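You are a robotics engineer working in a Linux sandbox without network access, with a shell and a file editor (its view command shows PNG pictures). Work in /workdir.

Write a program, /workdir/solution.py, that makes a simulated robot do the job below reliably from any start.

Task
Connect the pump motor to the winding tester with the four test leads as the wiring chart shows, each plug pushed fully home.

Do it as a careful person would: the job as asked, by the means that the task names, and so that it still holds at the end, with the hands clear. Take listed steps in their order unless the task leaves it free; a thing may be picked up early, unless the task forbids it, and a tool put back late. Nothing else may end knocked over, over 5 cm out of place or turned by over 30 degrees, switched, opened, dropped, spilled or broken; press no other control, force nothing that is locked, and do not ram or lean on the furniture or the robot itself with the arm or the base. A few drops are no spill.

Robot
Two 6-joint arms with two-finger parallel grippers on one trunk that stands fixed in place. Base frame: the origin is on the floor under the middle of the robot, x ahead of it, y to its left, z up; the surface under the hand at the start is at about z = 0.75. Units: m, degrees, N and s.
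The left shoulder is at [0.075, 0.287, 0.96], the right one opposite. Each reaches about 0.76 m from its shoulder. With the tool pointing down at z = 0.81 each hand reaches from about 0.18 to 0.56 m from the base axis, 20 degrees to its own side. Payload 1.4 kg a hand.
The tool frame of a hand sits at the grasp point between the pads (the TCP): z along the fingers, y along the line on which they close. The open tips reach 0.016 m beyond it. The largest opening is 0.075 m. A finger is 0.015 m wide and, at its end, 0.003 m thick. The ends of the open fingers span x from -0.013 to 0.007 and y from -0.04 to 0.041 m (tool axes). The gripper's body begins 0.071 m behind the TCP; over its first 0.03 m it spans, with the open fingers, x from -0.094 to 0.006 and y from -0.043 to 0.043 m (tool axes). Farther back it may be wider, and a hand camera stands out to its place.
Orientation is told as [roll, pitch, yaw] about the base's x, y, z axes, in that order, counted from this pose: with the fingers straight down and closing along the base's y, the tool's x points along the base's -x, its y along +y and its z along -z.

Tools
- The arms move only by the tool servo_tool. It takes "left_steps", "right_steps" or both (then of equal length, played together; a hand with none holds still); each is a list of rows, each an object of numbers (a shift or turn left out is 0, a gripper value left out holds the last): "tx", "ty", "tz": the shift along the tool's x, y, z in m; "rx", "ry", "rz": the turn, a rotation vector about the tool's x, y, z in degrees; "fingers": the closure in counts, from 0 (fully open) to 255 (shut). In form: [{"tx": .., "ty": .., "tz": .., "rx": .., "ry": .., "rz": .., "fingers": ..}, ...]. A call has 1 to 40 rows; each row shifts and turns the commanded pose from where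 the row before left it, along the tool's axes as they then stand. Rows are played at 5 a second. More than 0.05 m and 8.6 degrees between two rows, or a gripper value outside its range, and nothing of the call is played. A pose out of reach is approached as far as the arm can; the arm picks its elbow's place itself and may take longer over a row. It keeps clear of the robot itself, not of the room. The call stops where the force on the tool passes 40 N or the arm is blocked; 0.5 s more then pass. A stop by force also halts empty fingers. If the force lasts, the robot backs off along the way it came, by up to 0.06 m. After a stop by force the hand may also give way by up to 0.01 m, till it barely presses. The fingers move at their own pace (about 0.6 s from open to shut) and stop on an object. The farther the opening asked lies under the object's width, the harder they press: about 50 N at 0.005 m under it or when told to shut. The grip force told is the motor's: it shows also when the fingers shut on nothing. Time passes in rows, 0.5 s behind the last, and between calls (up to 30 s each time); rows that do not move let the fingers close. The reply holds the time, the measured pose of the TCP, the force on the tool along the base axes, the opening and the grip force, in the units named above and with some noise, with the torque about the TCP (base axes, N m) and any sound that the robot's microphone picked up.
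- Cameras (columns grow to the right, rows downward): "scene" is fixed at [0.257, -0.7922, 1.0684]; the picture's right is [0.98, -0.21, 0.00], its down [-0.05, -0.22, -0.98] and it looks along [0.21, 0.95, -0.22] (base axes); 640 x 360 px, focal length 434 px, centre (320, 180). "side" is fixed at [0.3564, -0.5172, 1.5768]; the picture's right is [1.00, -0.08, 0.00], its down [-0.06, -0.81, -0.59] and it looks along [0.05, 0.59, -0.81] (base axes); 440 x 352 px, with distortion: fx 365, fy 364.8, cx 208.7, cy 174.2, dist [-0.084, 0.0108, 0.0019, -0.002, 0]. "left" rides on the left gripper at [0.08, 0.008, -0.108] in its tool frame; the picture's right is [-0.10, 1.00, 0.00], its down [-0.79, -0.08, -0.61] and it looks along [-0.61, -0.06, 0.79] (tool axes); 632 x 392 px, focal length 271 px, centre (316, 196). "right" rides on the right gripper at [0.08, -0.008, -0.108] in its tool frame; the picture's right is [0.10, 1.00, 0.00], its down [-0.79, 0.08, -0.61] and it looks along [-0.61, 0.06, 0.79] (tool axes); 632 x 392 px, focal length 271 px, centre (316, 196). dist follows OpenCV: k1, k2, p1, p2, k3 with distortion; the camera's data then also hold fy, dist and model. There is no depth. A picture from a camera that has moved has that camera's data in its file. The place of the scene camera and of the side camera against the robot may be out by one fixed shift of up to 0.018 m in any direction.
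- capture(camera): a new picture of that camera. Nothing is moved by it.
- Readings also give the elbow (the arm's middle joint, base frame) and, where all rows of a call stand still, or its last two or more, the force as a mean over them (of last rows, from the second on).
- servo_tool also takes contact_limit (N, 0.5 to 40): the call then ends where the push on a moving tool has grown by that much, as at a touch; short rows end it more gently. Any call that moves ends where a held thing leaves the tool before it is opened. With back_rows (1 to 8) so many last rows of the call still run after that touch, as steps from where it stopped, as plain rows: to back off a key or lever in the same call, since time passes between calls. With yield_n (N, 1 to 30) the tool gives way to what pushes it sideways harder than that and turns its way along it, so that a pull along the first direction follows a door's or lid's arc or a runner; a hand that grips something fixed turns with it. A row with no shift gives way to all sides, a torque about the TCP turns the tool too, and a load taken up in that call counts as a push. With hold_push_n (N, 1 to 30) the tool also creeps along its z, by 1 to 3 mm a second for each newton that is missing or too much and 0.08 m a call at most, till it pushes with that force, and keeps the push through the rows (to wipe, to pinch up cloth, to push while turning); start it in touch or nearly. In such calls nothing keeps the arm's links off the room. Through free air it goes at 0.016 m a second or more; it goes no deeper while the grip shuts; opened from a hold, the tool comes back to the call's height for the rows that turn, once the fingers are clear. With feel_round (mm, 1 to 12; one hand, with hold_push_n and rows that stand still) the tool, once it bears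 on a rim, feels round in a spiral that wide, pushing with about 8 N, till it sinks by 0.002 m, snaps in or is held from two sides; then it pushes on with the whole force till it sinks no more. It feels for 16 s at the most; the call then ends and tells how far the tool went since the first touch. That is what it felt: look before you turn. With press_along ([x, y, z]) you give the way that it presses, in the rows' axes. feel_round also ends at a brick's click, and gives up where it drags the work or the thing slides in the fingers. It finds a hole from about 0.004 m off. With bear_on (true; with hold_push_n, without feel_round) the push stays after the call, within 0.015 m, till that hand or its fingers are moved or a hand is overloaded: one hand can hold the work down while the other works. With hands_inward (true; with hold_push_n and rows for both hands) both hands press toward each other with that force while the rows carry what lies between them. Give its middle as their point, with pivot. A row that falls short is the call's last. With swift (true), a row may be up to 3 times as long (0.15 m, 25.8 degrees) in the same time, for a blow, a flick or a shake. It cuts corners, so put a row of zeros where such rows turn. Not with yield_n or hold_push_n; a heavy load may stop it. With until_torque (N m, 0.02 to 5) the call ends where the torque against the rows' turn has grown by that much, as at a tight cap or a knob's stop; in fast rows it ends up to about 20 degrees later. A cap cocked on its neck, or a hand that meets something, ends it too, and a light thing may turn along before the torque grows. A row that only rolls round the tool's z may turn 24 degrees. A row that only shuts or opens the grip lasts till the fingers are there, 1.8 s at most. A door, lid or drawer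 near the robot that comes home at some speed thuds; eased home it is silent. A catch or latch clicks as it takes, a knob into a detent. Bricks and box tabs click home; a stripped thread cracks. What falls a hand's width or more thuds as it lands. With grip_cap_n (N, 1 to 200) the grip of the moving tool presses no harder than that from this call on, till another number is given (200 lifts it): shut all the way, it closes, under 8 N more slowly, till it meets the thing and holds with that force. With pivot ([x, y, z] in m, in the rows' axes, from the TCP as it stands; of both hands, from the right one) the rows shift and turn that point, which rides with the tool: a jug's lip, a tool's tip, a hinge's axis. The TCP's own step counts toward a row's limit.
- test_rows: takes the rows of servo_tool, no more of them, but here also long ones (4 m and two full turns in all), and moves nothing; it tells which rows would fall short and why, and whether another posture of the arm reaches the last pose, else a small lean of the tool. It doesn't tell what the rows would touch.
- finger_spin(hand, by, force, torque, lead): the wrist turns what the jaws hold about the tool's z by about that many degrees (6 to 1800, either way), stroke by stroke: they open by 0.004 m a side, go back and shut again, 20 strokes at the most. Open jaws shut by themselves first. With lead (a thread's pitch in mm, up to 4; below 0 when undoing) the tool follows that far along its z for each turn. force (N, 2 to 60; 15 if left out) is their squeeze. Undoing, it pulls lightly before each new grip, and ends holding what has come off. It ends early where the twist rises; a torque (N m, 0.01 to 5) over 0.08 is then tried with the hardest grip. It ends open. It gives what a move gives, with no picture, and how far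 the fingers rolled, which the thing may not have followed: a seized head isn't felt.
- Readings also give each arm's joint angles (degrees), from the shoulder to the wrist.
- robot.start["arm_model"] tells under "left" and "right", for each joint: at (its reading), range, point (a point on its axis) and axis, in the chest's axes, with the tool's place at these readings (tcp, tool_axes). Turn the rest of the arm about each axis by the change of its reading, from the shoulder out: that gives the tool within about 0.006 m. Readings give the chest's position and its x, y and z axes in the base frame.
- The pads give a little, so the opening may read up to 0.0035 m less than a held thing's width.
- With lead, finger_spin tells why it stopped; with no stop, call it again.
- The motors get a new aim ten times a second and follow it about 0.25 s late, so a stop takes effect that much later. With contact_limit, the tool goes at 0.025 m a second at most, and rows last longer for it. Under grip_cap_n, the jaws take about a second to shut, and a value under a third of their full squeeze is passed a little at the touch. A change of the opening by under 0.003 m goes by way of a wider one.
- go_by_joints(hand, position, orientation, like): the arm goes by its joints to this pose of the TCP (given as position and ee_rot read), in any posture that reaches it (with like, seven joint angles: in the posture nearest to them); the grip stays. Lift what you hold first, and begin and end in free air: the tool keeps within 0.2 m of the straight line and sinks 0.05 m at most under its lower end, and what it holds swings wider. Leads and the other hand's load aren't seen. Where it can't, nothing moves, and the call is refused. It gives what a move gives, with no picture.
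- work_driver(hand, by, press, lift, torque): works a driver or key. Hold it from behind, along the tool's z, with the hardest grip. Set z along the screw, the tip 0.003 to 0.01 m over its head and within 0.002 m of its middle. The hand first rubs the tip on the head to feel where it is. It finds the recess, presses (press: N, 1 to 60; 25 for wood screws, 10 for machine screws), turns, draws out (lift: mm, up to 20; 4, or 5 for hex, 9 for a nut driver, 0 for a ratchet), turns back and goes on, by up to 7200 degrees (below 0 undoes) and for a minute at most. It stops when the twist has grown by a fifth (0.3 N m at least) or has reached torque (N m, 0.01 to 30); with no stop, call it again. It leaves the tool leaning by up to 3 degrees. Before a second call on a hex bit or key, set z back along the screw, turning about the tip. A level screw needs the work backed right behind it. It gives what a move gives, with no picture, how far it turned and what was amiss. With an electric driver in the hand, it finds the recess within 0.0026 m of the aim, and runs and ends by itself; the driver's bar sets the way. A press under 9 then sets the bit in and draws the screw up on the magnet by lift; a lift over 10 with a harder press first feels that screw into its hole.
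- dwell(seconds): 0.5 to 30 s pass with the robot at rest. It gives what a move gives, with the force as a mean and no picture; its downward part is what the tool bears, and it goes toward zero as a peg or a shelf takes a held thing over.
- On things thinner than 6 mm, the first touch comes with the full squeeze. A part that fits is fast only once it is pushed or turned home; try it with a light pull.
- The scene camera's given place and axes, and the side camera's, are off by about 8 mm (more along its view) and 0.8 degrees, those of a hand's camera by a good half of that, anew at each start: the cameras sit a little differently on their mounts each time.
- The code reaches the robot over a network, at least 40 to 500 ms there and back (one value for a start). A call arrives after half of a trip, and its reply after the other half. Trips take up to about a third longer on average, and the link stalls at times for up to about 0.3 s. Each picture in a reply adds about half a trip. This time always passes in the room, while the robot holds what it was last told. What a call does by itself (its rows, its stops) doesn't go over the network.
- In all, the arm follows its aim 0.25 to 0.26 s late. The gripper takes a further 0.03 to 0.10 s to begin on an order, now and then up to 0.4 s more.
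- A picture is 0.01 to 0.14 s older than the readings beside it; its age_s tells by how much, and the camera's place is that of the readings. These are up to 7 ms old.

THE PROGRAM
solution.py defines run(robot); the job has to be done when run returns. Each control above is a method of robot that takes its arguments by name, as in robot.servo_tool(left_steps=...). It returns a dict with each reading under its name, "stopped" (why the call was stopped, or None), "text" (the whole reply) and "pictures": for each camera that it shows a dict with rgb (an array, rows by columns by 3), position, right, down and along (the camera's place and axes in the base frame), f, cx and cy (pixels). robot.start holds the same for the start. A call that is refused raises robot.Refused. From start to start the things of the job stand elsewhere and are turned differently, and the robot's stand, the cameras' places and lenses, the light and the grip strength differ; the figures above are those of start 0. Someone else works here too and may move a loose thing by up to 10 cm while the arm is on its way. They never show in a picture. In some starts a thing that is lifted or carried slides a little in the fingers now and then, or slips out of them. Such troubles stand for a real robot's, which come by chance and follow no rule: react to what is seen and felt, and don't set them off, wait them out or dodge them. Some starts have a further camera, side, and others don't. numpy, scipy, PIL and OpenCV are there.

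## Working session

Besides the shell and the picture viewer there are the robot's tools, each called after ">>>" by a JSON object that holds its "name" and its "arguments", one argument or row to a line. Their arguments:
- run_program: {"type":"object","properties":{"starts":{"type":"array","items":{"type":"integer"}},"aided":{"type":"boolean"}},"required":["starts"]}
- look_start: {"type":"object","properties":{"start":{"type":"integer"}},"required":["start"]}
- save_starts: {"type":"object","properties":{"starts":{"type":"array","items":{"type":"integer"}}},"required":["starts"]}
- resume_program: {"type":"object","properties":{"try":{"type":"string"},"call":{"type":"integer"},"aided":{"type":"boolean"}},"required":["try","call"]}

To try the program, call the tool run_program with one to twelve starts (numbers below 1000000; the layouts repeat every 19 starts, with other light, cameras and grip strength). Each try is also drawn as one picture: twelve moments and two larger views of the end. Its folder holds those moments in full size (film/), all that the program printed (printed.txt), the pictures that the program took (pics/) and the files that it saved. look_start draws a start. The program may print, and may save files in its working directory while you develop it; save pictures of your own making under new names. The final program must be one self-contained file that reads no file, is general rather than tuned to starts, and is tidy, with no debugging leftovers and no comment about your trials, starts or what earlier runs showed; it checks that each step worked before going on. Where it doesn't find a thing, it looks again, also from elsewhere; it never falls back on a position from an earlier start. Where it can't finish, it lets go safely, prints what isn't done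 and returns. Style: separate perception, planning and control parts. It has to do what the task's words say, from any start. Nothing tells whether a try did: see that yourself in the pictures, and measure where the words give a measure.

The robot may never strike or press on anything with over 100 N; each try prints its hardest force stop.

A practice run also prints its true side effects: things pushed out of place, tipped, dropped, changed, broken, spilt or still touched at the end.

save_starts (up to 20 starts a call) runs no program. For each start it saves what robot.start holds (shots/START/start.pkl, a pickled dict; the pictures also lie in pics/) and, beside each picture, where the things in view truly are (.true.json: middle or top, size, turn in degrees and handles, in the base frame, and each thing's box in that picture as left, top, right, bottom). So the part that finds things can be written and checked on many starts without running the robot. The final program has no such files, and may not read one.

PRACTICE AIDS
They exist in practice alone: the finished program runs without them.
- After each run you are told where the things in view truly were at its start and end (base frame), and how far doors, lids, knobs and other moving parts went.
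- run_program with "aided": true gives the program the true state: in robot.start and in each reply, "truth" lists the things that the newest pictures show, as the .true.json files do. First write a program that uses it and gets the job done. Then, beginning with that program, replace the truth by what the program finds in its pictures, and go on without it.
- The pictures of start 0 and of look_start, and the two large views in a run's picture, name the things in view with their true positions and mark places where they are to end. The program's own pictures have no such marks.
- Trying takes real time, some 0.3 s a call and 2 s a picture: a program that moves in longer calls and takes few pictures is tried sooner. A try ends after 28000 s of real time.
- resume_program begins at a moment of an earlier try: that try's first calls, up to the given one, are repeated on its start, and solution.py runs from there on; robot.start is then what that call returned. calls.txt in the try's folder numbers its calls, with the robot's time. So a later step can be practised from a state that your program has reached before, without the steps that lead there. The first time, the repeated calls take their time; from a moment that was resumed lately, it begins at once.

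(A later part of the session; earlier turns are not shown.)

```bash
cd /workdir; ls; wc -l parts/*; cat build.sh; cat parts/geo.py parts/facts.py
```

```text
an.py
base.py
build.sh
e1.py
e2.py
e3.py
exp_base.py
fake.py
ink.pkl
kin.py
lab.py
mk.py
mkink.py
mont.py
obs.pkl
old_panel.py
parts
parts_old1
parts_old2
pics
pk.py
runs
shots
sm.sh
sol_new.py
solution.py
start0
t1.py
t10.py
t11.py
t12.py
t13.py
t14.py
t15.py
t16.py
t17.py
t18.py
t19.py
t2.py
t20.py
t21.py
t22.py
t23.py
t24.py
t25.py
t26.py
t27.py
t28.py
t29.py
t3.py
t30.py
t4.py
t5.py
t6.py
t7.py
t8.py
t9.py
tm.pkl
tm2.py
tmpl.py
tr.py
viz
x1.py
x2.py
  137 parts/arms.py
   94 parts/calib.py
   60 parts/debug.py
   46 parts/facts.py
  174 parts/geo.py
   27 parts/harness.py
   15 parts/ink.py
  335 parts/job.py
  142 parts/panel.py
   92 parts/picture.py
  291 parts/plan.py
  132 parts/plugs.py
 1545 total
#!/bin/sh
# usage: build.sh main-part...
cd /workdir; cat parts/geo.py parts/facts.py parts/ink.py parts/picture.py parts/panel.py parts/plugs.py parts/calib.py parts/plan.py parts/arms.py parts/job.py "$@" > solution.py
import base64
import itertools
import zlib
from collections import Counter, namedtuple

import cv2
import numpy as np
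from scipy import ndimage
from scipy.optimize import least_squares
from scipy.spatial.transform import Rotation

# ======================================================================================
# Geometry
# ======================================================================================

X, Y, Z = np.eye(3)
HANDS = ("left", "right")
SIDE = {"left": 1, "right": -1}
OTHER = {"left": "right", "right": "left"}


def unit(v):
    v = np.asarray(v, float)
    return v / np.linalg.norm(v, axis=-1, keepdims=True)


def turn(axis, degrees):
    """Rotation matrices about an axis; both arguments broadcast."""
    vec = np.asarray(axis, float) * np.radians(np.asarray(degrees, float))[..., None]
    return Rotation.from_rotvec(vec.reshape(-1, 3)).as_matrix().reshape(vec.shape + (3,))


def frame(rot, pos):
    """Homogeneous transforms from rotations and positions; both broadcast."""
    rot, pos = np.asarray(rot, float), np.asarray(pos, float)
    out = np.zeros(np.broadcast_shapes(rot.shape[:-2], pos.shape[:-1]) + (4, 4))
    out[..., :3, :3], out[..., :3, 3], out[..., 3, 3] = rot, pos, 1.0
    return out


def twist(v):
    """The transform of a shift (m) and a rotation vector (rad), six numbers in all."""
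    v = np.asarray(v, float)
    return frame(Rotation.from_rotvec(v[..., 3:]).as_matrix(), v[..., :3])


def untwist(pose):
    return np.concatenate([pose[..., :3, 3], Rotation.from_matrix(pose[..., :3, :3]).as_rotvec()], -1)


def inverse(pose):
    rot = np.swapaxes(pose[..., :3, :3], -1, -2)
    return frame(rot, -np.einsum("...ij,...j->...i", rot, pose[..., :3, 3]))


def apply(pose, points):
    return np.asarray(points, float) @ np.swapaxes(pose[..., :3, :3], -1, -2) + (
        pose[:3, 3] if pose.ndim == 2 else pose[..., None, :3, 3])


def shifted(pose, shift):
    return frame(pose[..., :3, :3], pose[..., :3, 3] + shift)


def heading(degrees):
    a = np.radians(degrees)
    return np.stack([np.cos(a), np.sin(a), np.zeros_like(a)], -1)


def azimuth(v):
    return np.degrees(np.arctan2(v[..., 1], v[..., 0]))


def wrap(degrees):
    return (degrees + 180.0) % 360.0 - 180.0


def angle_between(a, b):
    return np.degrees(np.arccos(np.clip(np.sum(unit(a) * unit(b), -1), -1, 1)))


def hand_rotation(toward, tilt, lean=0.0):
    """Fingers down with the camera on the side `toward` (an azimuth), then the fingers
    tilted that way by `tilt` and leant sideways about that direction by `lean`."""
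    return turn(Z, toward) @ turn(X, lean) @ turn(Y, -np.asarray(tilt, float)) @ np.diag([1.0, -1, -1])


def box_corners(low, high):
    return np.array(list(itertools.product(*zip(low, high))))


def robust_fit(misses, start, steps, rounds=6):
    """Gauss-Newton on `misses(x)`, which gives the misses and a weight for each."""
    x = np.array(start, float)
    for _ in range(rounds):
        miss, weight = misses(x)
        slopes = np.array([misses(x + steps * e)[0] - miss for e in np.eye(len(x))])
        x -= steps * np.linalg.solve(slopes * weight @ slopes.T, slopes @ (weight * miss))
    return x


def straight_line(start, goal, step, max_turn=8.0):
    """Evenly spaced poses after `start` up to `goal`."""
    spin = Rotation.from_matrix(start[:3, :3].T @ goal[:3, :3]).as_rotvec()
    shift = goal[:3, 3] - start[:3, 3]
    count = int(np.ceil(max(np.linalg.norm(shift) / step, np.degrees(np.linalg.norm(spin)) / max_turn, 1)))
    share = np.arange(1, count + 1)[:, None] / count
    return frame(start[:3, :3] @ Rotation.from_rotvec(share * spin).as_matrix(), start[:3, 3] + share * shift)


class Kinematics:
    """Forward and closed-form inverse kinematics of one arm; joint angles in degrees."""

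    JOINTS = [0, 1, 3, 4, 5, 6]
    STRAIGHT_UP = np.array([0.0, 0, 0, 0, 90, 0])

    def __init__(self, model, chest, side):
        self.side = side
        self.at = np.array(model["at"])[self.JOINTS]
        self.low, self.high = np.array(model["range"])[self.JOINTS].T
        self.points = np.array(model["point"])[self.JOINTS] + chest
        self.axes = unit(np.array(model["axis"])[self.JOINTS])
        self.tool = frame(Rotation.from_matrix(np.array(model["tool_axes"]).T).as_matrix(),
                          np.array(model["tcp"]) + chest)
        tool, p, _ = self.chain(self.STRAIGHT_UP)
        self.shoulder = np.array([p[0, 0], p[0, 1], p[1, 2]])
        self.shoulder_offset = p[1, 0] - p[0, 0]
        self.upper = p[2, 2] - p[1, 2]
        self.fore = np.linalg.norm(p[3] - p[2])
        self.fore_angle = np.arctan2(p[2, 0] - p[3, 0], p[3, 2] - p[2, 2])
        self.wrist = p[4, 2] - p[3, 2]
        self.wrist_in_tool = np.array([p[5, 0] - tool[0, 3], 0.0, p[4, 2] - tool[2, 3]])

    def chain(self, q):
        """The tool's pose, a point on each joint's axis and these axes."""
        q = np.asarray(q, float)
        pose, points, axes = np.eye(4), [], []
        for i, (point, axis) in enumerate(zip(self.points, self.axes)):
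            rot = turn(axis, q[..., i] - self.at[i])
            pose = pose @ frame(rot, point - rot @ point)
            points.append(pose[..., :3, :3] @ point + pose[..., :3, 3])
            axes.append(pose[..., :3, :3] @ axis)
        return pose @ self.tool, np.stack(points, -2), np.stack(axes, -2)

    def forward(self, q):
        return self.chain(q)[0]

    def levers(self, q):
        """The lever of the hand's weight about each joint."""
        tool, points, axes = self.chain(q)
        return np.sum(axes * np.cross(apply(tool, [[-0.04, 0.0, -0.10]]) - points, -Z), -1)

    def solve(self, pose):
        """Joint angles for tool poses and their least distance from a limit (negative: out of reach)."""
        d = pose[..., :3, :3] @ self.wrist_in_tool + pose[..., :3, 3] - self.shoulder
        yaw = azimuth(d)
        rot = turn(Z, -yaw) @ pose[..., :3, :3]
        sideways = np.degrees(np.arcsin(np.clip(rot[..., 1, 2], -1, 1)))
        pitch = np.arctan2(rot[..., 0, 2], rot[..., 2, 2])
        rest = turn(X, sideways) @ turn(Y, -np.degrees(pitch)) @ rot
        roll = np.degrees(np.arctan2(rest[..., 1, 0], rest[..., 0, 0]))
        out = np.hypot(d[..., 0], d[..., 1]) - self.shoulder_offset - self.wrist * np.sin(pitch)
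        up = d[..., 2] - self.wrist * np.cos(pitch)
        cosine = (out ** 2 + up ** 2 - self.upper ** 2 - self.fore ** 2) / (2 * self.upper * self.fore)
        bend = np.arccos(np.clip(cosine, -1, 1))
        lift = np.arctan2(out, up) - np.arctan2(self.fore * np.sin(bend), self.upper + self.fore * np.cos(bend))
        elbow = bend + self.fore_angle
        q = np.stack([-self.side * yaw, np.degrees(lift), np.degrees(elbow), wrap(np.degrees(pitch - lift - elbow)),
                      90.0 + self.side * sideways, -self.side * roll], -1)
        margin = np.minimum(self.margin(q), np.degrees(bend) - 15.0)
        return q, np.where(np.abs(cosine) <= 1, margin, -90.0)

    def margin(self, q):
        return np.minimum(q - self.low, self.high - q).min(-1)


# ======================================================================================
# The job and the things it is done with
# ======================================================================================

TABLE = 0.75
SOCKETS = {"motor": ("Z2", "PE", "U1", "U2"), "tester": ("MAIN", "AUX", "COM", "EARTH")}
SOCKET_Y = (0.06, 0.02, -0.02, -0.06)
WIRING = {"red": {"motor": "U1", "tester": "MAIN"}, "blue": {"motor": "Z2", "tester": "AUX"},
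          "yellow": {"motor": "U2", "tester": "COM"}, "green": {"motor": "PE", "tester": "EARTH"}}
HUES = {"red": (340, 375), "yellow": (36, 62), "green": (115, 168), "blue": (212, 245)}
PLATE_HEIGHT = {"motor": 0.0478, "tester": 0.054}
SEAT_HEIGHT = {"motor": 0.001, "tester": 0.003}

# A plug's frame lies in the middle of its body's front face, with z along the pin.
PIN, BODY, RELIEF = 0.015, 0.033, 0.010
LYING = TABLE + 0.0065

# Sections of a finger in the tool's frame: z, back x, front x, thickness.
FINGER = np.array([[0.0165, -0.003, 0.006, 0.003], [0.010, -0.013, 0.006, 0.004], [-0.013, -0.031, 0.006, 0.0065],
                   [-0.050, -0.060, 0.008, 0.022], [-0.071, -0.094, 0.008, 0.022]])
FINGERTIP = np.array([0.0058, 0.0015, 0.016])
FULL_GAP = 0.075


def finger_sections(gap):
    """The corners of both fingers' sections, indexed by finger, section and corner."""
    return np.array([[[[x, side * (gap / 2 + y), z] for x in (back, front) for y in (0, thickness)]
                      for z, back, front, thickness in FINGER] for side in (-1, 1)])


def hand_hulls(gap):
    """Convex pieces of a gripper in the tool's frame."""
    pieces = [finger[part].reshape(-1, 3) for finger in finger_sections(gap) for part in (np.s_[:3], np.s_[2:])]
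    return pieces + [box_corners((-0.094, -0.05, -0.10), (0.008, 0.05, -0.062))]


# Boxes (low and high corner) in the frame of each device's plate, and in the base frame.
DEVICE_BOXES = {
    "motor": [((-0.041, -0.09, -0.1), (0.024, 0.09, 0.0)), ((-0.068, -0.112, -0.1), (0.1, 0.112, -0.041)),
              ((0.026, -0.105, -0.1), (0.095, 0.1, 0.03))],
    "tester": [((-0.046, -0.096, -0.1), (0.068, 0.096, 0.0)), ((-0.04, -0.115, -0.1), (0.06, 0.115, -0.047)),
               ((0.028, -0.096, -0.1), (0.068, 0.096, 0.038))]}
CHART_BOX = ((0.1, -1.0, -0.1), (1.0, 1.0, 0.4))
STAND_BOX = ((-0.3, -0.5, 0.0), (0.165, 0.5, 0.865))
```

```bash
cd /workdir; cat parts/arms.py parts/job.py
```

```text
# ======================================================================================
# Control
# ======================================================================================

class Setback(Exception):
    """A step did not work; the job goes on from a fresh look."""


def reported_pose(reading, hand):
    rot = Rotation.from_euler("xyz", reading[hand + "_ee_rot"], degrees=True).as_matrix()
    return frame(rot @ np.diag([-1.0, 1.0, -1.0]), reading[hand + "_position"])


class Arms:
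    """Moves the hands to true poses and takes their cameras' pictures."""

    def __init__(self, robot):
        self.robot, self.reading = robot, robot.start
        chest = np.array(robot.start["chest position"])
        self.kinematics = {hand: Kinematics(robot.start["arm_model"][hand], chest, SIDE[hand]) for hand in HANDS}
        mounts = {hand: inverse(reported_pose(robot.start, hand)) @ camera_pose(robot.start["pictures"][hand])
                  for hand in HANDS}
        self.calibration = Calibration(self.kinematics, mounts)
        self.room = Room(self.calibration)

    def joints(self, hand):
        return self.kinematics[hand].solve(reported_pose(self.reading, hand))[0]

    def tool(self, hand):
        return self.calibration.tool(hand, self.joints(hand))

    def gap(self, hand):
        return float(self.reading[hand + "_finger_gap"])

    def state(self, hand):
        return self.joints(hand), self.gap(hand)

    def play(self, rows, **options):
        """Plays rows for one or both hands; tells whether they ran to their end."""
        count = max(map(len, rows.values()))
        for first in range(0, count, 40):
            steps = {hand + "_steps": (own + [{"tx": 0.0}] * count)[first:min(first + 40, count)]
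                     for hand, own in rows.items()}
            self.reading = self.robot.servo_tool(**steps, **options)
            if self.reading["stopped"]:
                return False
        return True

    def rows(self, hand, path):
        """The rows that lead the hand from where it is through these joint readings."""
        poses = self.kinematics[hand].forward(np.vstack([self.joints(hand), path]))
        steps = untwist(inverse(poses[:-1]) @ poses[1:]) * np.r_[[1.0] * 3, [180 / np.pi] * 3]
        return [dict(zip(("tx", "ty", "tz", "rx", "ry", "rz"), map(float, step))) for step in steps]

    def line(self, hand, goal, step=0.02, **options):
        """Moves the tool straight to a pose."""
        path, margin = self.calibration.joints(hand, straight_line(self.tool(hand), goal, step, 6.0))
        if margin.min() < -3.0:
            raise Setback("a pose is out of reach")
        return self.play({hand: self.rows(hand, path)}, **options)

    def settle(self, hand, goal):
        """Moves straight to a pose and makes up for what the soft joints leave short."""
        for _ in range(3):
            if not self.line(hand, goal):
                raise Setback("the hand was stopped")
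            if np.linalg.norm((self.tool(hand) - goal)[:3, 3] * [1, 1, 0.4]) < 0.0013:
                break

    def nudge(self, hand, shift):
        """Shifts the tool straight, as far as the arm can."""
        path, margin = self.calibration.joints(hand, straight_line(self.tool(hand), shifted(self.tool(hand), shift), 0.015))
        path = path[np.minimum.accumulate(margin) > -3.0]
        return len(path) > 0 and self.play({hand: self.rows(hand, path)})

    def lower(self, hand, goal, beyond):
        """Feels its way down to a pose and at most `beyond` it; tells how high over the pose it met something.
        The joints' friction can feel like a touch, so a stop that comes early is tried again."""
        for _ in range(4):
            before = self.tool(hand)[2, 3]
            touched = not self.line(hand, shifted(goal, -beyond * Z), 0.004, contact_limit=5)
            height = self.tool(hand)[2, 3]
            if not touched or height < goal[2, 3] + 0.004 or before - height < 0.001:
                break
        return height - goal[2, 3] if touched else None

    def press(self, hand, force, feel):
        """Pushes down, feeling round for a hole; tells whether something snapped in."""
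        down = [float(v) for v in -self.tool(hand)[2, :3]]
        self.play({hand: [{"tx": 0.0}] * 3}, hold_push_n=force, feel_round=feel, press_along=down)
        return "snap" in str(self.reading.get("heard"))

    def way(self, hand, goal, step):
        """Rows along a clear route to a pose."""
        target, margin = self.calibration.joints(hand, goal)
        waypoints = margin > -2 and self.room.route(hand, self.joints(hand), target, self.gap(hand),
                                                    self.state(OTHER[hand]))
        if not waypoints:
            raise Setback("there is no clear way")
        path = []
        for a, b in zip([self.joints(hand)] + waypoints, waypoints):
            poses = self.kinematics[hand].forward(np.linspace(a, b, 21))
            speed = 20 * untwist(inverse(poses[:-1]) @ poses[1:])
            count = max(np.linalg.norm(speed[:, :3], axis=1).max() / step,
                        np.linalg.norm(speed[:, 3:], axis=1).max() / np.radians(min(8.0, 240 * step)))
            path += list(np.linspace(a, b, 2 + int(count))[1:])
        return self.rows(hand, np.array(path))

    def travel(self, goals, step=0.035, gap=None):
        """Moves one or both hands to poses along clear routes, opening the fingers to `gap`."""
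        rows = {hand: self.way(hand, goal, step) for hand, goal in goals.items()
                if np.abs(self.tool(hand) - goal).max() > 0.006 or gap is not None and abs(self.gap(hand) - gap) > 0.003}
        for own in rows.values():
            own[0].update({} if gap is None else {"fingers": closure(gap)})
        if rows and not self.play(rows):
            raise Setback("the hand was stopped on its way")
        if any(np.linalg.norm((self.tool(hand) - goal)[:3, 3]) > 0.02 for hand, goal in goals.items()):
            raise Setback("the hand fell short")

    def grip(self, hand, gap):
        self.play({hand: [{"fingers": closure(gap)}]})

    def holds(self, hand):
        return self.gap(hand) > 0.003 and self.reading[hand + "_finger_force"] > 15

    def look(self, hand):
        data = self.robot.capture(camera=hand)["pictures"][hand]
        picture = Picture(data, self.tool(hand) @ self.calibration.mount(hand))
        picture.cover([apply(self.tool(hand), hull) for hull in hand_hulls(self.gap(hand))], 3)
        picture.cover([apply(self.tool(OTHER[hand]), hull) for hull in hand_hulls(self.gap(OTHER[hand]))], 4)
        return picture


def closure(gap):
    return float(np.clip(round(255 * (1 - gap / FULL_GAP)), 0, 255))


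Hold = namedtuple("Hold", "hand end pose")


class Job:
    """Finds the devices and the leads, and puts the plugs in one by one."""

    # Poses of the left hand (camera's side, tilt, x, y, z); the right hand takes their mirror images.
    REST = (180, 0, 0.29, 0.34, 1.0)
    SURVEY = [(180, -8, 0.42, 0.14, 1.0), (125, 0, 0.43, 0.14, 0.94), (235, 0, 0.40, 0.16, 0.95),
              (180, -35, 0.46, 0.15, 0.93), (180, -55, 0.47, 0.16, 0.91)]
    WIDER_SURVEY = [(180, -8, 0.40, 0.28, 1.0), (150, -15, 0.36, 0.2, 1.0), (210, -15, 0.36, 0.2, 1.0)]
    LOOKOUTS = [(180, -4, 0.32, 0.13, 0.97), (180, 0, 0.33, 0.32, 0.97), (125, 0, 0.42, 0.16, 0.96),
                (250, 10, 0.42, 0.2, 0.98), (180, -8, 0.41, 0.14, 1.0)]

    def __init__(self, robot):
        self.arms = Arms(robot)
        self.calibration, self.room = self.arms.calibration, self.arms.room
        self.panels = {name: Panel(name) for name in SOCKETS}
        self.layout = self.hold = None
        self.setbacks = Counter()

    # ---- Looking

    def look_with_both(self, pose):
        self.arms.travel({hand: mirrored(hand, *pose) for hand in HANDS}, gap=FULL_GAP)
        return {hand: self.arms.look(hand) for hand in HANDS}

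    def sight_plate(self, hand, picture, name, reach):
        """Measures a plate in a picture for the calibration; returns the measurement, or None."""
        panel = self.panels[name]
        if name in self.calibration.places:
            guess, score = panel.search(picture, self.calibration.device(name), (reach, reach), range(-8, 9, 4))
        else:
            guess = frame(np.eye(3), [0.55, 0.0, TABLE + PLATE_HEIGHT[name]])
            guess, score = panel.search(picture, guess, (0.12, 0.42), range(-24, 25, 4))
        found = panel.align(picture, guess) if score > 0.42 else None
        trace("plate", hand, name, score, found and found[2])
        if found and found[2] > 0.86:
            self.calibration.add_plate(hand, self.arms.joints(hand), name, *found[:2])
            return found[:2]
        return None

    def survey(self):
        """Finds both devices and calibrates the arms on them."""
        pictures = []
        for pose in self.SURVEY + self.WIDER_SURVEY:
            if pose in self.WIDER_SURVEY and len(self.calibration.places) == len(SOCKETS):
                break
            pictures.append(self.look_with_both(pose))
            for hand, name in itertools.product(HANDS, SOCKETS):
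                self.sight_plate(hand, pictures[-1][hand], name, 0.04)
            self.calibration.fit()
        pictures.append(self.look_with_both(self.LOOKOUTS[0]))
        for hand in HANDS:
            tips = find_fingertips([pair[hand] for pair in pictures], self.calibration.mounts[hand])
            if tips:
                self.calibration.add_tips(hand, *tips)
        self.calibration.fit()
        trace("survey", self.calibration.places, self.calibration.arms, list(self.calibration.tips))
        return len(self.calibration.places) == len(SOCKETS)

    def anchored_look(self, hand, device):
        """A picture whose camera is placed by the plate in it, if the plate can be made out."""
        picture = self.arms.look(hand)
        plate = self.calibration.device(device)
        expected = inverse(picture.pose) @ plate
        found = self.panels[device].align(picture, plate)
        trace("plate", hand, device, found and found[2])
        if found and found[2] > 0.86:
            in_camera, information, _ = found
            self.calibration.add_plate(hand, self.arms.joints(hand), device, in_camera, information)
            prior = np.diag(1 / np.array([0.003, 0.003, 0.003, 0.01, 0.01, 0.01]) ** 2)
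            change = np.linalg.solve(information + prior, information @ untwist(inverse(expected) @ in_camera))
            picture.pose = plate @ inverse(expected @ twist(change))
            trace("anchor", hand, change)
        return picture

    def read_table(self, pictures):
        """The loose plugs and the cables that these pictures show."""
        plugs = {colour: [] for colour in WIRING}
        for colour, own in plugs.items():
            found = [f for picture in pictures for f in find_plugs(picture, colour, (0.18, -0.5), (0.62, 0.5))]
            for plug, score in sorted(found, key=lambda f: -f[1]):
                middle = plug_middle(plug)
                free = all(box_distance(middle, *box) > 0.003 for box in self.room.boxes(None))
                if free and score > 0.9 and all(np.linalg.norm(middle - plug_middle(known)) > 0.014 for known in own):
                    own.append(plug)
                    trace("loose", colour, plug[:3, 3], azimuth(plug[:3, 2]), score)
        cables = {colour: np.vstack([find_cables(picture, colour, own) for picture in pictures])
                  for colour, own in plugs.items()}
        return Layout(plugs, cables)

    def next_step(self):
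        """Looks over the table, from more places if need be, until there is a plug to work on."""
        pictures = []
        for pose in self.LOOKOUTS:
            pictures += self.look_with_both(pose).values()
            self.layout = self.read_table(pictures)
            for end in sorted(self.open_ends(), key=lambda end: self.setbacks[end] // 2):
                step = plan_step(self.room, self.layout, end, self.setbacks)
                if step:
                    trace("STEP", step.cost, step.end, step.hand, step.plug[:3, 3], step.spot is not None and (step.spot[:3, 3], azimuth(step.spot[:3, 2])))
                    return step
        return None

    def open_ends(self):
        return [end for end in ENDS if end not in self.room.plugged]

    def find_again(self, hand, colour, plug):
        place = plug_middle(plug)
        found = [f for f, _ in find_plugs(self.arms.look(hand), colour, place - 0.06, place + 0.06)]
        if not found:
            raise Setback("the plug is not where it was")
        return min(found, key=lambda f: np.linalg.norm(plug_middle(f) - place))

    def check_hold(self):
        """Sees how the plug sits in the fingers now."""
        hand, end, pose = self.hold
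        if not self.arms.holds(hand):
            raise Setback("the plug has slipped out")
        tool = self.arms.tool(hand)
        picture = self.arms.look(hand)
        plug, [(visible, agreement)] = fit_plug([picture], end[0], tool @ pose, [0.0012, 0.002, 0.006, 0.1, 0.04, 0.1])
        trace("hold", self.arms.gap(hand), untwist(inverse(tool @ pose) @ plug), visible, agreement)
        overlay([picture], plug)
        if visible > 0.4 and agreement > 0.5:
            self.hold = Hold(hand, end, inverse(tool) @ plug)

    def watch_plug(self, expected):
        """Where the other hand's camera sees the held plug, or None if it has no good view of it."""
        hand, (colour, device), _ = self.hold
        picture = self.anchored_look(OTHER[hand], device)
        plug, [(visible, agreement)] = fit_plug([picture], colour, expected, [0.0012, 0.005, 0.003, 0.06, 0.015, 0.05])
        trace("watch", untwist(inverse(expected) @ plug), visible, agreement, "tip", apply(plug, PIN * Z) - self.room.socket(colour, device), plug[:3, 2])
        overlay([picture], plug)
        return plug if visible > 0.08 and agreement > 0.6 else None

    def plug_height(self, picture, end):
        """How far a plug stands out of its socket: infinite if it is not there, None if the view is blocked."""
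        socket = self.room.socket(*end)
        plug, [(visible, agreement)] = fit_plug([picture], end[0], standing_plug(socket, 0.0),
                                                [0.0008, 0.0008, 0.006, 0.05, 0.05, 0.3])
        trace("seat", end, plug[:3, 3] - socket, plug[:3, 2], visible, agreement)
        overlay([picture], plug)
        if visible < 0.5:
            return None
        return plug[2, 3] - socket[2] if agreement > 0.55 else np.inf

    # ---- Handling

    def pick(self, step):
        """Grips a lying plug and lifts it."""
        arms, hand, plug = self.arms, step.hand, step.plug

        def choose():
            if step.spot is None:
                cost, tools, in_hand = direct_grasps(self.room, hand, plug)
            else:
                cost, tools, in_hand = carrying_grasps(self.room, hand, plug)
                cost += np.minimum(laying_costs(self.room, hand, in_hand, step.spot[None])[:, 0], 5)
            index = best(cost)
            if index is None:
                raise Setback("the plug cannot be gripped")
            return tools[index], in_hand[index]

        arms.travel({OTHER[hand]: mirrored(OTHER[hand], *self.REST)})
        tool, in_hand = choose()
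        for _ in range(3):
            arms.travel({hand: shifted(tool, 0.035 * Z)}, gap=PICK_GAP)
            plug = self.find_again(hand, step.end[0], plug)
            before, (tool, in_hand) = tool, choose()
            trace("hover", plug[:3, 3], azimuth(plug[:3, 2]), (tool - before)[:3, 3])
            if np.abs(tool - before)[:3, 3].max() < 0.015 and np.abs(tool - before).max() < 0.2:
                break
        else:
            raise Setback("the plug does not stay put")
        arms.settle(hand, shifted(tool, 0.018 * Z))
        height = arms.lower(hand, tool, 0.008)
        trace("touch", height, (arms.tool(hand) - tool)[:3, 3])
        if height is not None and height > 0.007:
            raise Setback("a finger came down on something")
        if height is not None:
            corners = finger_sections(PICK_GAP)[:, :2].reshape(-1, 3)
            self.calibration.add_touch(hand, arms.joints(hand), corners[apply(arms.tool(hand), corners)[:, 2].argmin()])
            arms.nudge(hand, 0.001 * Z)
        arms.grip(hand, 0.0)
        if not 0.011 < arms.gap(hand) < 0.0165:
            arms.grip(hand, PICK_GAP)
            raise Setback("the grip is not on the plug")
        self.hold = Hold(hand, step.end, in_hand)
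        arms.nudge(hand, 0.05 * Z)
        self.check_hold()

    def lay_down(self, spot=None):
        """Lays the held plug on the table, in this place if the hand can reach it."""
        arms, (hand, end, in_hand) = self.arms, self.hold
        costs, spots = plan_spots(self.room, self.layout, end, arms.tool(hand) @ in_hand)
        if spot is not None:
            costs, spots = np.r_[0.0, costs], np.concatenate([[spot], spots])
        index = best(costs + laying_costs(self.room, hand, in_hand, spots))
        if index is None:
            raise Setback("there is no place to lay the plug")
        tool = spots[index] @ inverse(in_hand)
        arms.travel({hand: shifted(tool, 0.04 * Z)}, step=0.025)
        arms.line(hand, shifted(tool, 0.014 * Z))
        height = arms.lower(hand, tool, 0.008)
        trace("laid", height)
        arms.grip(hand, PICK_GAP)
        self.hold = None
        arms.nudge(hand, 0.05 * Z)

    def aim(self, toward):
        """Brings the pin just over its hole, by what the other hand's camera sees."""
        arms, (hand, end, in_hand) = self.arms, self.hold
        socket = self.room.socket(*end)
        error = np.eye(4)
        arms.settle(hand, upright(in_hand, socket + (PIN + HOVER) * Z, toward))
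        for attempt in range(3):
            plug = self.watch_plug(error @ arms.tool(hand) @ in_hand)
            if plug is not None:
                error = plug @ inverse(arms.tool(hand) @ in_hand)
                self.calibration.add_sighting(hand, arms.joints(hand), in_hand[:3, 3], end[1],
                                              apply(inverse(self.calibration.device(end[1])), plug[:3, 3]))
            if attempt and (plug is None or np.linalg.norm((apply(plug, PIN * Z) - socket)[:2]) < 0.0013):
                break
            arms.settle(hand, inverse(error) @ upright(in_hand, socket + (PIN + 0.002) * Z, toward))

    def insert(self):
        """Puts the held plug in its socket and lets go of it."""
        arms, (hand, end, _) = self.arms, self.hold
        watcher = OTHER[hand]

        def plan():
            cost, toward = plan_insertion(self.room, hand, self.hold.pose, end)
            if not np.isfinite(cost):
                raise Setback("the plug sits badly in the fingers")
            return toward, upright(self.hold.pose, self.room.socket(*end), toward)

        toward, home = plan()
        arms.travel({hand: standoff(home)}, step=0.025)
        view = plan_view(self.room, watcher, self.room.socket(*end), toward + 110 * SIDE[watcher],
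                         (self.calibration.joints(hand, shifted(home, PIN * Z))[0], HELD_GAP))
        if view is not None:
            arms.travel({watcher: view}, gap=SHUT_GAP)
        for feel in (4, 5, 7):
            self.check_hold()
            toward, home = plan()
            self.aim(toward)
            start = arms.tool(hand)
            snapped = arms.press(hand, 20, feel)
            trace("pushed", snapped, (arms.tool(hand) - start)[:3, 3])
            if not snapped and start[2, 3] - arms.tool(hand)[2, 3] > 0.011:
                snapped = arms.press(hand, 28, 1)
                trace("pushed", snapped, (arms.tool(hand) - start)[:3, 3])
            if snapped:
                break
            arms.line(hand, shifted(start, 0.006 * Z))
            self.calibration.fit()
        else:
            arms.line(hand, standoff(home))
            raise Setback("the plug does not go in")
        arms.grip(hand, FREE_GAP)
        self.hold = None
        self.room.plugged.add(end)
        arms.nudge(hand, -0.035 * heading(toward))
        arms.nudge(hand, 0.04 * Z - 0.04 * heading(toward))
        self.plug_height(self.anchored_look(watcher, end[1]), end)
        self.calibration.fit()

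    def withdraw(self):
        """Lays down what a hand still holds and takes both hands back to their own sides."""
        arms = self.arms
        if self.hold:
            hand = self.hold.hand
            arms.travel({OTHER[hand]: mirrored(OTHER[hand], *self.REST)})
            if arms.holds(hand):
                self.lay_down()
            self.hold = None
        for hand in sorted(HANDS, key=lambda hand: -SIDE[hand] * arms.tool(hand)[1, 3]):
            if arms.tool(hand)[2, 3] < TABLE + 0.03:
                arms.nudge(hand, 0.05 * Z)
            arms.travel({hand: mirrored(hand, *self.REST)})

    def inspect(self):
        """Looks at all plugs that were put in, and takes back those that are not home any more."""
        for device, hand in (("motor", "left"), ("tester", "right")):
            unsure = [end for end in ENDS if end[1] == device and end in self.room.plugged]
            for around in (180, 140, 220):
                view = unsure and plan_view(self.room, hand, self.calibration.device(device)[:3, 3], around,
                                            self.arms.state(OTHER[hand]))
                if unsure and view is not None:
                    self.arms.travel({hand: view}, gap=SHUT_GAP)
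                    picture = self.anchored_look(hand, device)
                    heights = {end: self.plug_height(picture, end) for end in unsure}
                    unsure = [end for end, height in heights.items() if height is None or height > 0.0025]
            self.room.plugged -= set(unsure)
            self.arms.travel({hand: mirrored(hand, *self.REST)})

    def work(self):
        """Goes on until all plugs are home or nothing more can be done."""
        for _ in range(30):
            step = None
            try:
                self.withdraw()
                if not self.open_ends():
                    self.inspect()
                    if not self.open_ends():
                        return
                step = self.next_step()
                if step is None:
                    return
                self.pick(step)
                if step.spot is None:
                    self.insert()
                else:
                    self.lay_down(step.spot)
            except (Setback, self.arms.robot.Refused) as setback:
                trace("SETBACK", setback)
                if step:
                    self.setbacks[step.end] += 1
                    self.setbacks[step.end, step.hand, step.spot is not None] += 1


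def run(robot):
    job = Job(robot)
    try:
        if job.survey():
            job.work()
        job.withdraw()
    except (Setback, robot.Refused) as setback:
        print("Gave up:", setback)
    for colour, device in job.open_ends():
        print(f"Not done: the {colour} lead is not plugged into {WIRING[colour][device]} on the {device}.")
```

```bash
cd /workdir; cat parts/plan.py
```

```text
# ======================================================================================
# Planning
# ======================================================================================

PICK_GAP, HELD_GAP, FREE_GAP, SHUT_GAP = 0.030, 0.0135, 0.024, 0.002
GRIP_BACK = 0.013
HOVER = 0.008

# Short spans first, so that a finished lead hardly ever hangs low over an empty socket.
ENDS = [("red", "motor"), ("red", "tester"), ("yellow", "motor"), ("yellow", "tester"),
        ("blue", "tester"), ("blue", "motor"), ("green", "tester"), ("green", "motor")]

Layout = namedtuple("Layout", "plugs cables")
Step = namedtuple("Step", "cost end hand plug spot")


def best(cost):
    """The index of the least cost, or None if all are infinite."""
    return int(np.argmin(cost)) if np.isfinite(cost).any() else None


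def shortfall(value, wanted, least):
    """A cost that grows from 0 at the wanted value to 1 at the least one and is infinite below."""
    return np.where(value < least, np.inf, np.clip((wanted - value) / (wanted - least), 0, 1) ** 2)


def combinations(*values):
    return np.array(list(itertools.product(*values)), float).T


def hand_points(gap):
    """Points on a gripper, and spheres (x, y, z, radius) around its motor and camera."""
    points = []
    for z in (0.0165, 0.010, 0.0, -0.011, -0.022, -0.034, -0.05, -0.071):
        back, front, thickness = (np.interp(-z, -FINGER[:, 0], FINGER[:, i]) for i in (1, 2, 3))
        points += [[x, side * (gap / 2 + thickness), z, 0.0] for side in (-1, 1)
                   for x in np.linspace(back, front, 2 + int((front - back) / 0.025))]
    points += [[x, y, z, 0.0] for x in (-0.094, -0.043, 0.008) for y in (-0.05, 0, 0.05) for z in (-0.1, -0.071)]
    return np.array(points + [[-0.044, 0, -0.12, 0.036], [-0.044, 0, -0.165, 0.045], [0.087, 0, -0.117, 0.022],
                              [0.055, 0, -0.115, 0.012], [0.025, 0, -0.115, 0.012]])


def hand_spheres(gap):
    """Spheres that enclose a gripper; the first four are at its fingertips."""
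    fingers = [[x, side * (gap / 2 + y), z, radius] for x, y, z, radius in (
        (-0.002, 0.002, 0.005, 0.013), (-0.012, 0.003, -0.018, 0.021), (-0.015, 0.008, -0.05, 0.028),
        (-0.06, 0.008, -0.06, 0.032)) for side in (-1, 1)]
    body = [[x, y, -0.083, 0.034] for x in (-0.068, -0.02) for y in (-0.025, 0.025)]
    return np.vstack([fingers, body, hand_points(gap)[-5:]])


def box_distance(points, pose, low, high):
    beyond = np.abs(apply(inverse(pose), points) - np.add(low, high) / 2) - np.subtract(high, low) / 2
    return np.linalg.norm(np.maximum(beyond, 0), axis=-1) + np.minimum(beyond.max(-1), 0)


class Room:
    """What the arms have to keep clear of, and the poses that they can take in it."""

    def __init__(self, calibration):
        self.calibration = calibration
        self.plugged = set()

    def socket(self, colour, device):
        """Where a plug's face is once it is home."""
        index = SOCKETS[device].index(WIRING[colour][device])
        return apply(self.calibration.device(device), [0.0, SOCKET_Y[index], SEAT_HEIGHT[device]])

    def boxes(self, working_at):
        """The obstacles. The arcs of the plugged leads count too, except for a hand that works at a socket."""
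        boxes = [(np.eye(4), *STAND_BOX)]
        for name in self.calibration.places:
            boxes += [(self.calibration.device(name), *box) for box in DEVICE_BOXES[name] + [CHART_BOX]]
        sockets = np.array([self.socket(*end) for end in self.plugged if end != working_at])
        boxes += [(np.eye(4), socket - [0.008, 0.008, 0.0], socket + [0.008, 0.008, 0.05]) for socket in sockets]
        if len(sockets) and not working_at:
            boxes.append((np.eye(4), sockets.min(0) - [0.015, 0.03, 0.0], sockets.max(0) + [0.03, 0.03, 0.075]))
        return boxes

    def spheres(self, hand, q, on_hand):
        """Centres and radii for the arm and for these spheres of its hand."""
        calibration = self.calibration
        tool, joints, _ = calibration.kinematics[hand].chain(calibration.true_joints(hand, q))
        links = [joints[..., i, :] + share * (joints[..., i + 1, :] - joints[..., i, :])
                 for i in (1, 2) for share in (0.25, 0.5, 0.75, 1.0)] + [joints[..., 4, :]]
        centres = np.concatenate([apply(tool, on_hand[:, :3]), np.stack(links, -2)], -2)
        return centres + calibration.arms[hand][12:15], np.r_[on_hand[:, 3], [0.05] * 8, 0.04]

    def clearances(self, hand, q, gap, other=None, working_at=None):
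        """The arm's distance from the table, from what stands on it, and from the other arm, which is
        given by its joints and its gap."""
        centres, radii = self.spheres(hand, q, hand_points(gap))
        table = (centres[..., 2] - radii).min(-1) - TABLE
        things = np.min([(box_distance(centres, *box) - radii).min(-1) for box in self.boxes(working_at)], 0)
        if other is None:
            return table, things, np.ones_like(table)
        centres, radii = self.spheres(hand, q, hand_spheres(gap))
        others, sizes = self.spheres(OTHER[hand], other[0], hand_spheres(other[1]))
        apart = np.linalg.norm(centres[..., None, :] - others, axis=-1) - radii[:, None] - sizes
        return table, things, apart.min((-1, -2))

    def strain(self, hand, tools, gap, height=(0.0, -1.0), distance=(0.009, 0.002), other=None, working_at=None):
        """A cost for each tool pose: how near it takes the arm to its limits and to obstacles. `height` and
        `distance` are the wanted and the least clearance from the table and from what stands on it."""
        q, margin = self.calibration.joints(hand, tools)
        cost = shortfall(margin, 9.0, 2.0)
        within = np.isfinite(cost)
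        if within.any():
            table, things, arm = self.clearances(hand, q[within], gap, other, working_at)
            cost[within] += shortfall(table, *height) + shortfall(things, *distance) + shortfall(arm, 0.05, 0.025)
        return cost

    def route(self, hand, start, goal, gap, other):
        """Joint waypoints from start to goal: straight if that is clear, else by raised detours."""
        ends = np.array([start, goal])
        places = self.calibration.tool(hand, ends)[:, :3, 3]
        at_ends = np.array(self.clearances(hand, ends, gap, other)) - 0.002

        def cost(a, b):
            q = np.linspace(a, b, 3 + int(np.abs(b - a).max() / 4))
            away = np.linalg.norm(self.calibration.tool(hand, q)[:, None, :3, 3] - places, axis=-1)
            wanted = np.minimum((at_ends[:, None] + 0.25 * np.maximum(away - 0.02, 0)).min(-1), [[0.05], [0.03], [0.04]])
            lack = np.maximum(wanted - self.clearances(hand, q, gap, other), 0)
            return np.abs(b - a).max() + 1e4 * lack.max(1).sum() + 1e6 * (lack > np.maximum(0.6 * wanted, 0.002)).any()

        options = [(cost(start, goal), [goal])]
        if options[0][0] > np.abs(goal - start).max() + 20:
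            back, aside, up = combinations((0, 0.06, 0.12), (0, 0.08), (0, 0.05, 0.11, 0.18))
            detours = []
            for q in (start, (start + goal) / 2, goal):
                tools = shifted(self.calibration.tool(hand, q), np.c_[-back, aside * SIDE[hand], up])
                vias, margin = self.calibration.joints(hand, tools)
                detours += [(cost(start, via), cost(via, goal), via) for via in vias[margin > 1.0]]
            options += [(out + home + 10, [via, goal]) for out, home, via in detours]
            firsts = sorted(detours, key=lambda d: d[0] + 0.05 * d[1])[:5]
            lasts = sorted(detours, key=lambda d: d[1] + 0.05 * d[0])[:5]
            options += [(a[0] + cost(a[2], b[2]) + b[1] + 20, [a[2], b[2], goal]) for a in firsts for b in lasts]
        price, waypoints = min(options, key=lambda option: option[0])
        return waypoints if price < 1e6 else None


def mirrored(hand, toward, tilt, x, y, z):
    """A pose that is told for the left hand, or its mirror image for the right one."""
    return frame(hand_rotation(toward * SIDE[hand], tilt), [x, y * SIDE[hand], z])


def grasp_pose(plug, tilt, lean=0.0, skew=0.0):
    """The tool's pose with its open fingers astride a lying plug, 1 mm over the table, and the
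    plug's pose in the tool's frame once they have shut."""
    toward = azimuth(plug[..., :3, 2]) + skew
    rot = hand_rotation(toward, tilt, lean)
    along = heading(toward)
    corners = finger_sections(PICK_GAP)[:, :2].reshape(-1, 3) @ np.swapaxes(rot, -1, -2)
    up = -hand_rotation(toward, 0.0, lean)[..., :, 2]
    middle = plug_middle(plug)
    rise = (TABLE + 0.001 - corners[..., 2].min(-1) - middle[..., 2]) / up[..., 2]
    ahead = np.einsum("...ij,...j->...i", corners, along).max(-1)
    tool = frame(rot, middle + up * rise[..., None] + along * (BODY / 2 - GRIP_BACK - ahead)[..., None])
    pin = along * np.sign(np.sum(along * plug[..., :3, 2], -1, keepdims=True))
    return tool, inverse(tool) @ frame(np.stack([np.cross(up, pin), up, pin], -1), middle + pin * BODY / 2)


USUAL_HOLD = grasp_pose(lying_plug([0.0, 0.0, LYING], 0.0), 30.0)[1]


def clutter(layout, but=None):
    """Places (x, y) of all that lies on the table, but for one plug."""
    on_plug = [[x, 0.0, z] for x in (-0.005, 0.005) for z in np.arange(-BODY - RELIEF, PIN, 0.003)]
    plugs = [apply(plug, on_plug)[:, :2] for own in layout.plugs.values() for plug in own
             if but is None or np.linalg.norm(plug_middle(plug) - plug_middle(but)) > 0.01]
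    return np.vstack(plugs + list(layout.cables.values()))


def crowding(plugs, places, along, across):
    """How many of the places lie within these ranges along and to either side of each lying plug."""
    offsets = places - plugs[..., None, :2, 3]
    ahead = np.sum(offsets * plugs[..., None, :2, 2], -1)
    aside = np.abs(np.sum(offsets * plugs[..., None, :2, 0], -1))
    return ((along[0] < ahead) & (ahead < along[1]) & (across[0] < aside) & (aside < across[1])).sum(-1)


def grasp_costs(room, hand, tools):
    return room.strain(hand, tools, PICK_GAP) + room.strain(hand, shifted(tools, 0.05 * Z), PICK_GAP)


def direct_grasps(room, hand, plug):
    """Grasps after which the plug can be put in: costs, tool poses and poses in the hand."""
    tilt, lean, skew = combinations((26, 29, 32), (-10, 0, 10), (-16, -8, 0, 8, 16))
    tools, in_hand = grasp_pose(plug, tilt, lean, skew)
    return ((tilt - 31) / 7) ** 2 + (lean / 10) ** 2 + (skew / 14) ** 2 + grasp_costs(room, hand, tools), tools, in_hand


def carrying_grasps(room, hand, plug):
    """Any grasps by which the plug can be moved on the table: costs, tool poses and poses in the hand."""
    tilt, skew = combinations((-30, -15, 0, 15, 30), (-15, 0, 15, 165, 180, 195))
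    tools, in_hand = grasp_pose(plug, tilt, np.zeros_like(tilt), skew)
    return ((tilt - 15) / 40) ** 2 + (wrap(2 * skew) / 35) ** 2 + grasp_costs(room, hand, tools), tools, in_hand


def upright(in_hand, face, toward):
    """The tool's pose that stands the held plug's face at this place, the fingers pointing `toward`."""
    down = in_hand[..., :3, 2]
    ahead = unit(Z - down * down[..., 2:])
    rot = turn(Z, toward) @ np.stack([ahead, np.cross(ahead, down), -down], -2)
    return frame(rot, face - np.einsum("...ij,...j->...i", rot, in_hand[..., :3, 3]))


def standoff(home):
    """The pose in front of and above a socket, from which the hand comes and to which it leaves."""
    return shifted(home, 0.045 * Z - 0.05 * unit(home[..., :3, 2] * [1, 1, 0]))


def plan_insertion(room, hand, in_hand, end):
    """The cost and the heading of the best way for this hand to put a plug in."""
    swing = np.arange(-45.0, 46.0, 5.0)
    toward = azimuth(room.calibration.device(end[1])[:3, 0]) + swing
    home = upright(in_hand, room.socket(*end), toward)
    cost = (swing / 45) ** 2 + room.strain(hand, home, FREE_GAP, (0.03, 0.014), working_at=end)
    for tools in (shifted(home, (PIN + HOVER) * Z), standoff(home)):
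        cost += room.strain(hand, tools, FREE_GAP, working_at=end)
    return cost.min(), toward[cost.argmin()]


def plan_spots(room, layout, end, plug):
    """The best places to lay a plug down so that a hand can then take it and put it in, with their costs."""
    x, y, degrees = combinations(np.arange(0.32, 0.45, 0.03), np.arange(-0.2, 0.21, 0.04), range(0, 360, 20))
    spots = lying_plug(np.c_[x, y, np.full_like(x, LYING)] + heading(degrees) * BODY / 2, degrees)
    cost = np.full(len(spots), np.inf)
    for hand in HANDS:
        taking = plan_insertion(room, hand, USUAL_HOLD, end)[0]
        if np.isfinite(taking):
            ease = [room.strain(hand, grasp_pose(spots, 30.0, 0.0, skew)[0], PICK_GAP, distance=(0.03, 0.01))
                    for skew in (-12, 12)]
            cost = np.minimum(cost, taking + 2 * np.max(ease, 0))
    colour = end[0]
    lead = np.vstack([layout.cables[colour], plug[None, :2, 3]]).mean(0)
    cost += (angle_between(spots[:, :2, 2], spots[:, :2, 3] - lead) / 90) ** 2
    cost += (wrap(degrees - azimuth(plug[:3, 2])) / 120) ** 2 + 4 * np.linalg.norm(spots[:, :2, 3] - plug[:2, 3], axis=1)
    cost += np.minimum(0.3 * crowding(spots, clutter(layout, plug), (-0.06, 0.03), (-1, 0.035)), 4)
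    order = np.argsort(cost)[:120]
    return cost[order], spots[order]


def laying_costs(room, hand, in_hand, spots):
    """The cost of laying down at each spot a plug that is held in each of these ways."""
    tools = spots @ inverse(in_hand)[..., None, :, :]
    return grasp_costs(room, hand, tools.reshape(-1, 4, 4)).reshape(tools.shape[:-2])


def plan_step(room, layout, end, setbacks):
    """The best next step toward one end of a lead: to put a loose plug in, or first to lay it elsewhere.
    Returns None if no hand can grip a plug of this colour."""
    steps = []
    for plug in layout.plugs[end[0]]:
        crowded = min(0.5 * crowding(plug, clutter(layout, plug), (-0.04, -0.006), (0.009, 0.021)), 3)
        spot_costs, spots = plan_spots(room, layout, end, plug)
        for hand in HANDS:
            cost, _, in_hand = direct_grasps(room, hand, plug)
            cost = cost.min() + plan_insertion(room, hand, in_hand[cost.argmin()], end)[0]
            steps.append(Step(cost + crowded + setbacks[end, hand, False], end, hand, plug, None))
            cost, _, in_hand = carrying_grasps(room, hand, plug)
            few = np.argsort(cost)[:6]
            if np.isfinite(cost[few[0]]):
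                cost = (cost[few, None] + laying_costs(room, hand, in_hand[few], spots)).min(0) + spot_costs
                steps.append(Step(3 + cost.min() + crowded + setbacks[end, hand, True], end, hand, plug,
                                  spots[cost.argmin()]))
    return min((step for step in steps if np.isfinite(step.cost)), key=lambda step: step.cost, default=None)


def plan_view(room, hand, socket, around, other):
    """A pose from which this hand's camera sees a socket from about this direction, past the plugs and
    the other arm; None if there is none."""
    distance, swing, elevation, roll, beside = combinations(
        (0.17, 0.2, 0.24, 0.28), (-30, -15, 0, 15, 30), (26, 34, 42, 52), range(-180, 180, 20), (-24, 0, 24))
    back = heading(around + swing) * np.cos(np.radians(elevation))[:, None] + Z * np.sin(np.radians(elevation))[:, None]
    right = unit(np.cross(back, Z))
    rot = np.stack([right, np.cross(right, back), -back], -1) @ turn(Z, roll) @ turn(Y, beside) @ turn(X, -20.0)
    target = socket + 0.015 * Z
    tools = frame(rot, target + back * distance[:, None]) @ inverse(room.calibration.mount(hand))
    cost = 12 * distance + (swing / 30) ** 2 + ((elevation - 30) / 20) ** 2 + (beside / 60) ** 2
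    cost += 2 * room.strain(hand, tools, SHUT_GAP, (0.07, 0.04), (0.04, 0.022), other)
    centres, radii = room.spheres(OTHER[hand], other[0], hand_spheres(other[1])[4:])
    plugs = [room.socket(*end) + height * Z for end in room.plugged for height in (0.006, 0.018, 0.03, 0.042)]
    for centre, radius in list(zip(centres, radii - 0.008)) + [(centre, 0.008) for centre in plugs]:
        if np.linalg.norm((centre - socket)[:2]) > 0.01:
            clear = np.linalg.norm(np.cross(back, centre - target), axis=-1) - radius
            cost += 2 * np.clip(1 - clear / 0.012, 0, 1) * (back @ (centre - target) > 0)
    index = best(cost)
    return None if index is None else tools[index]
```

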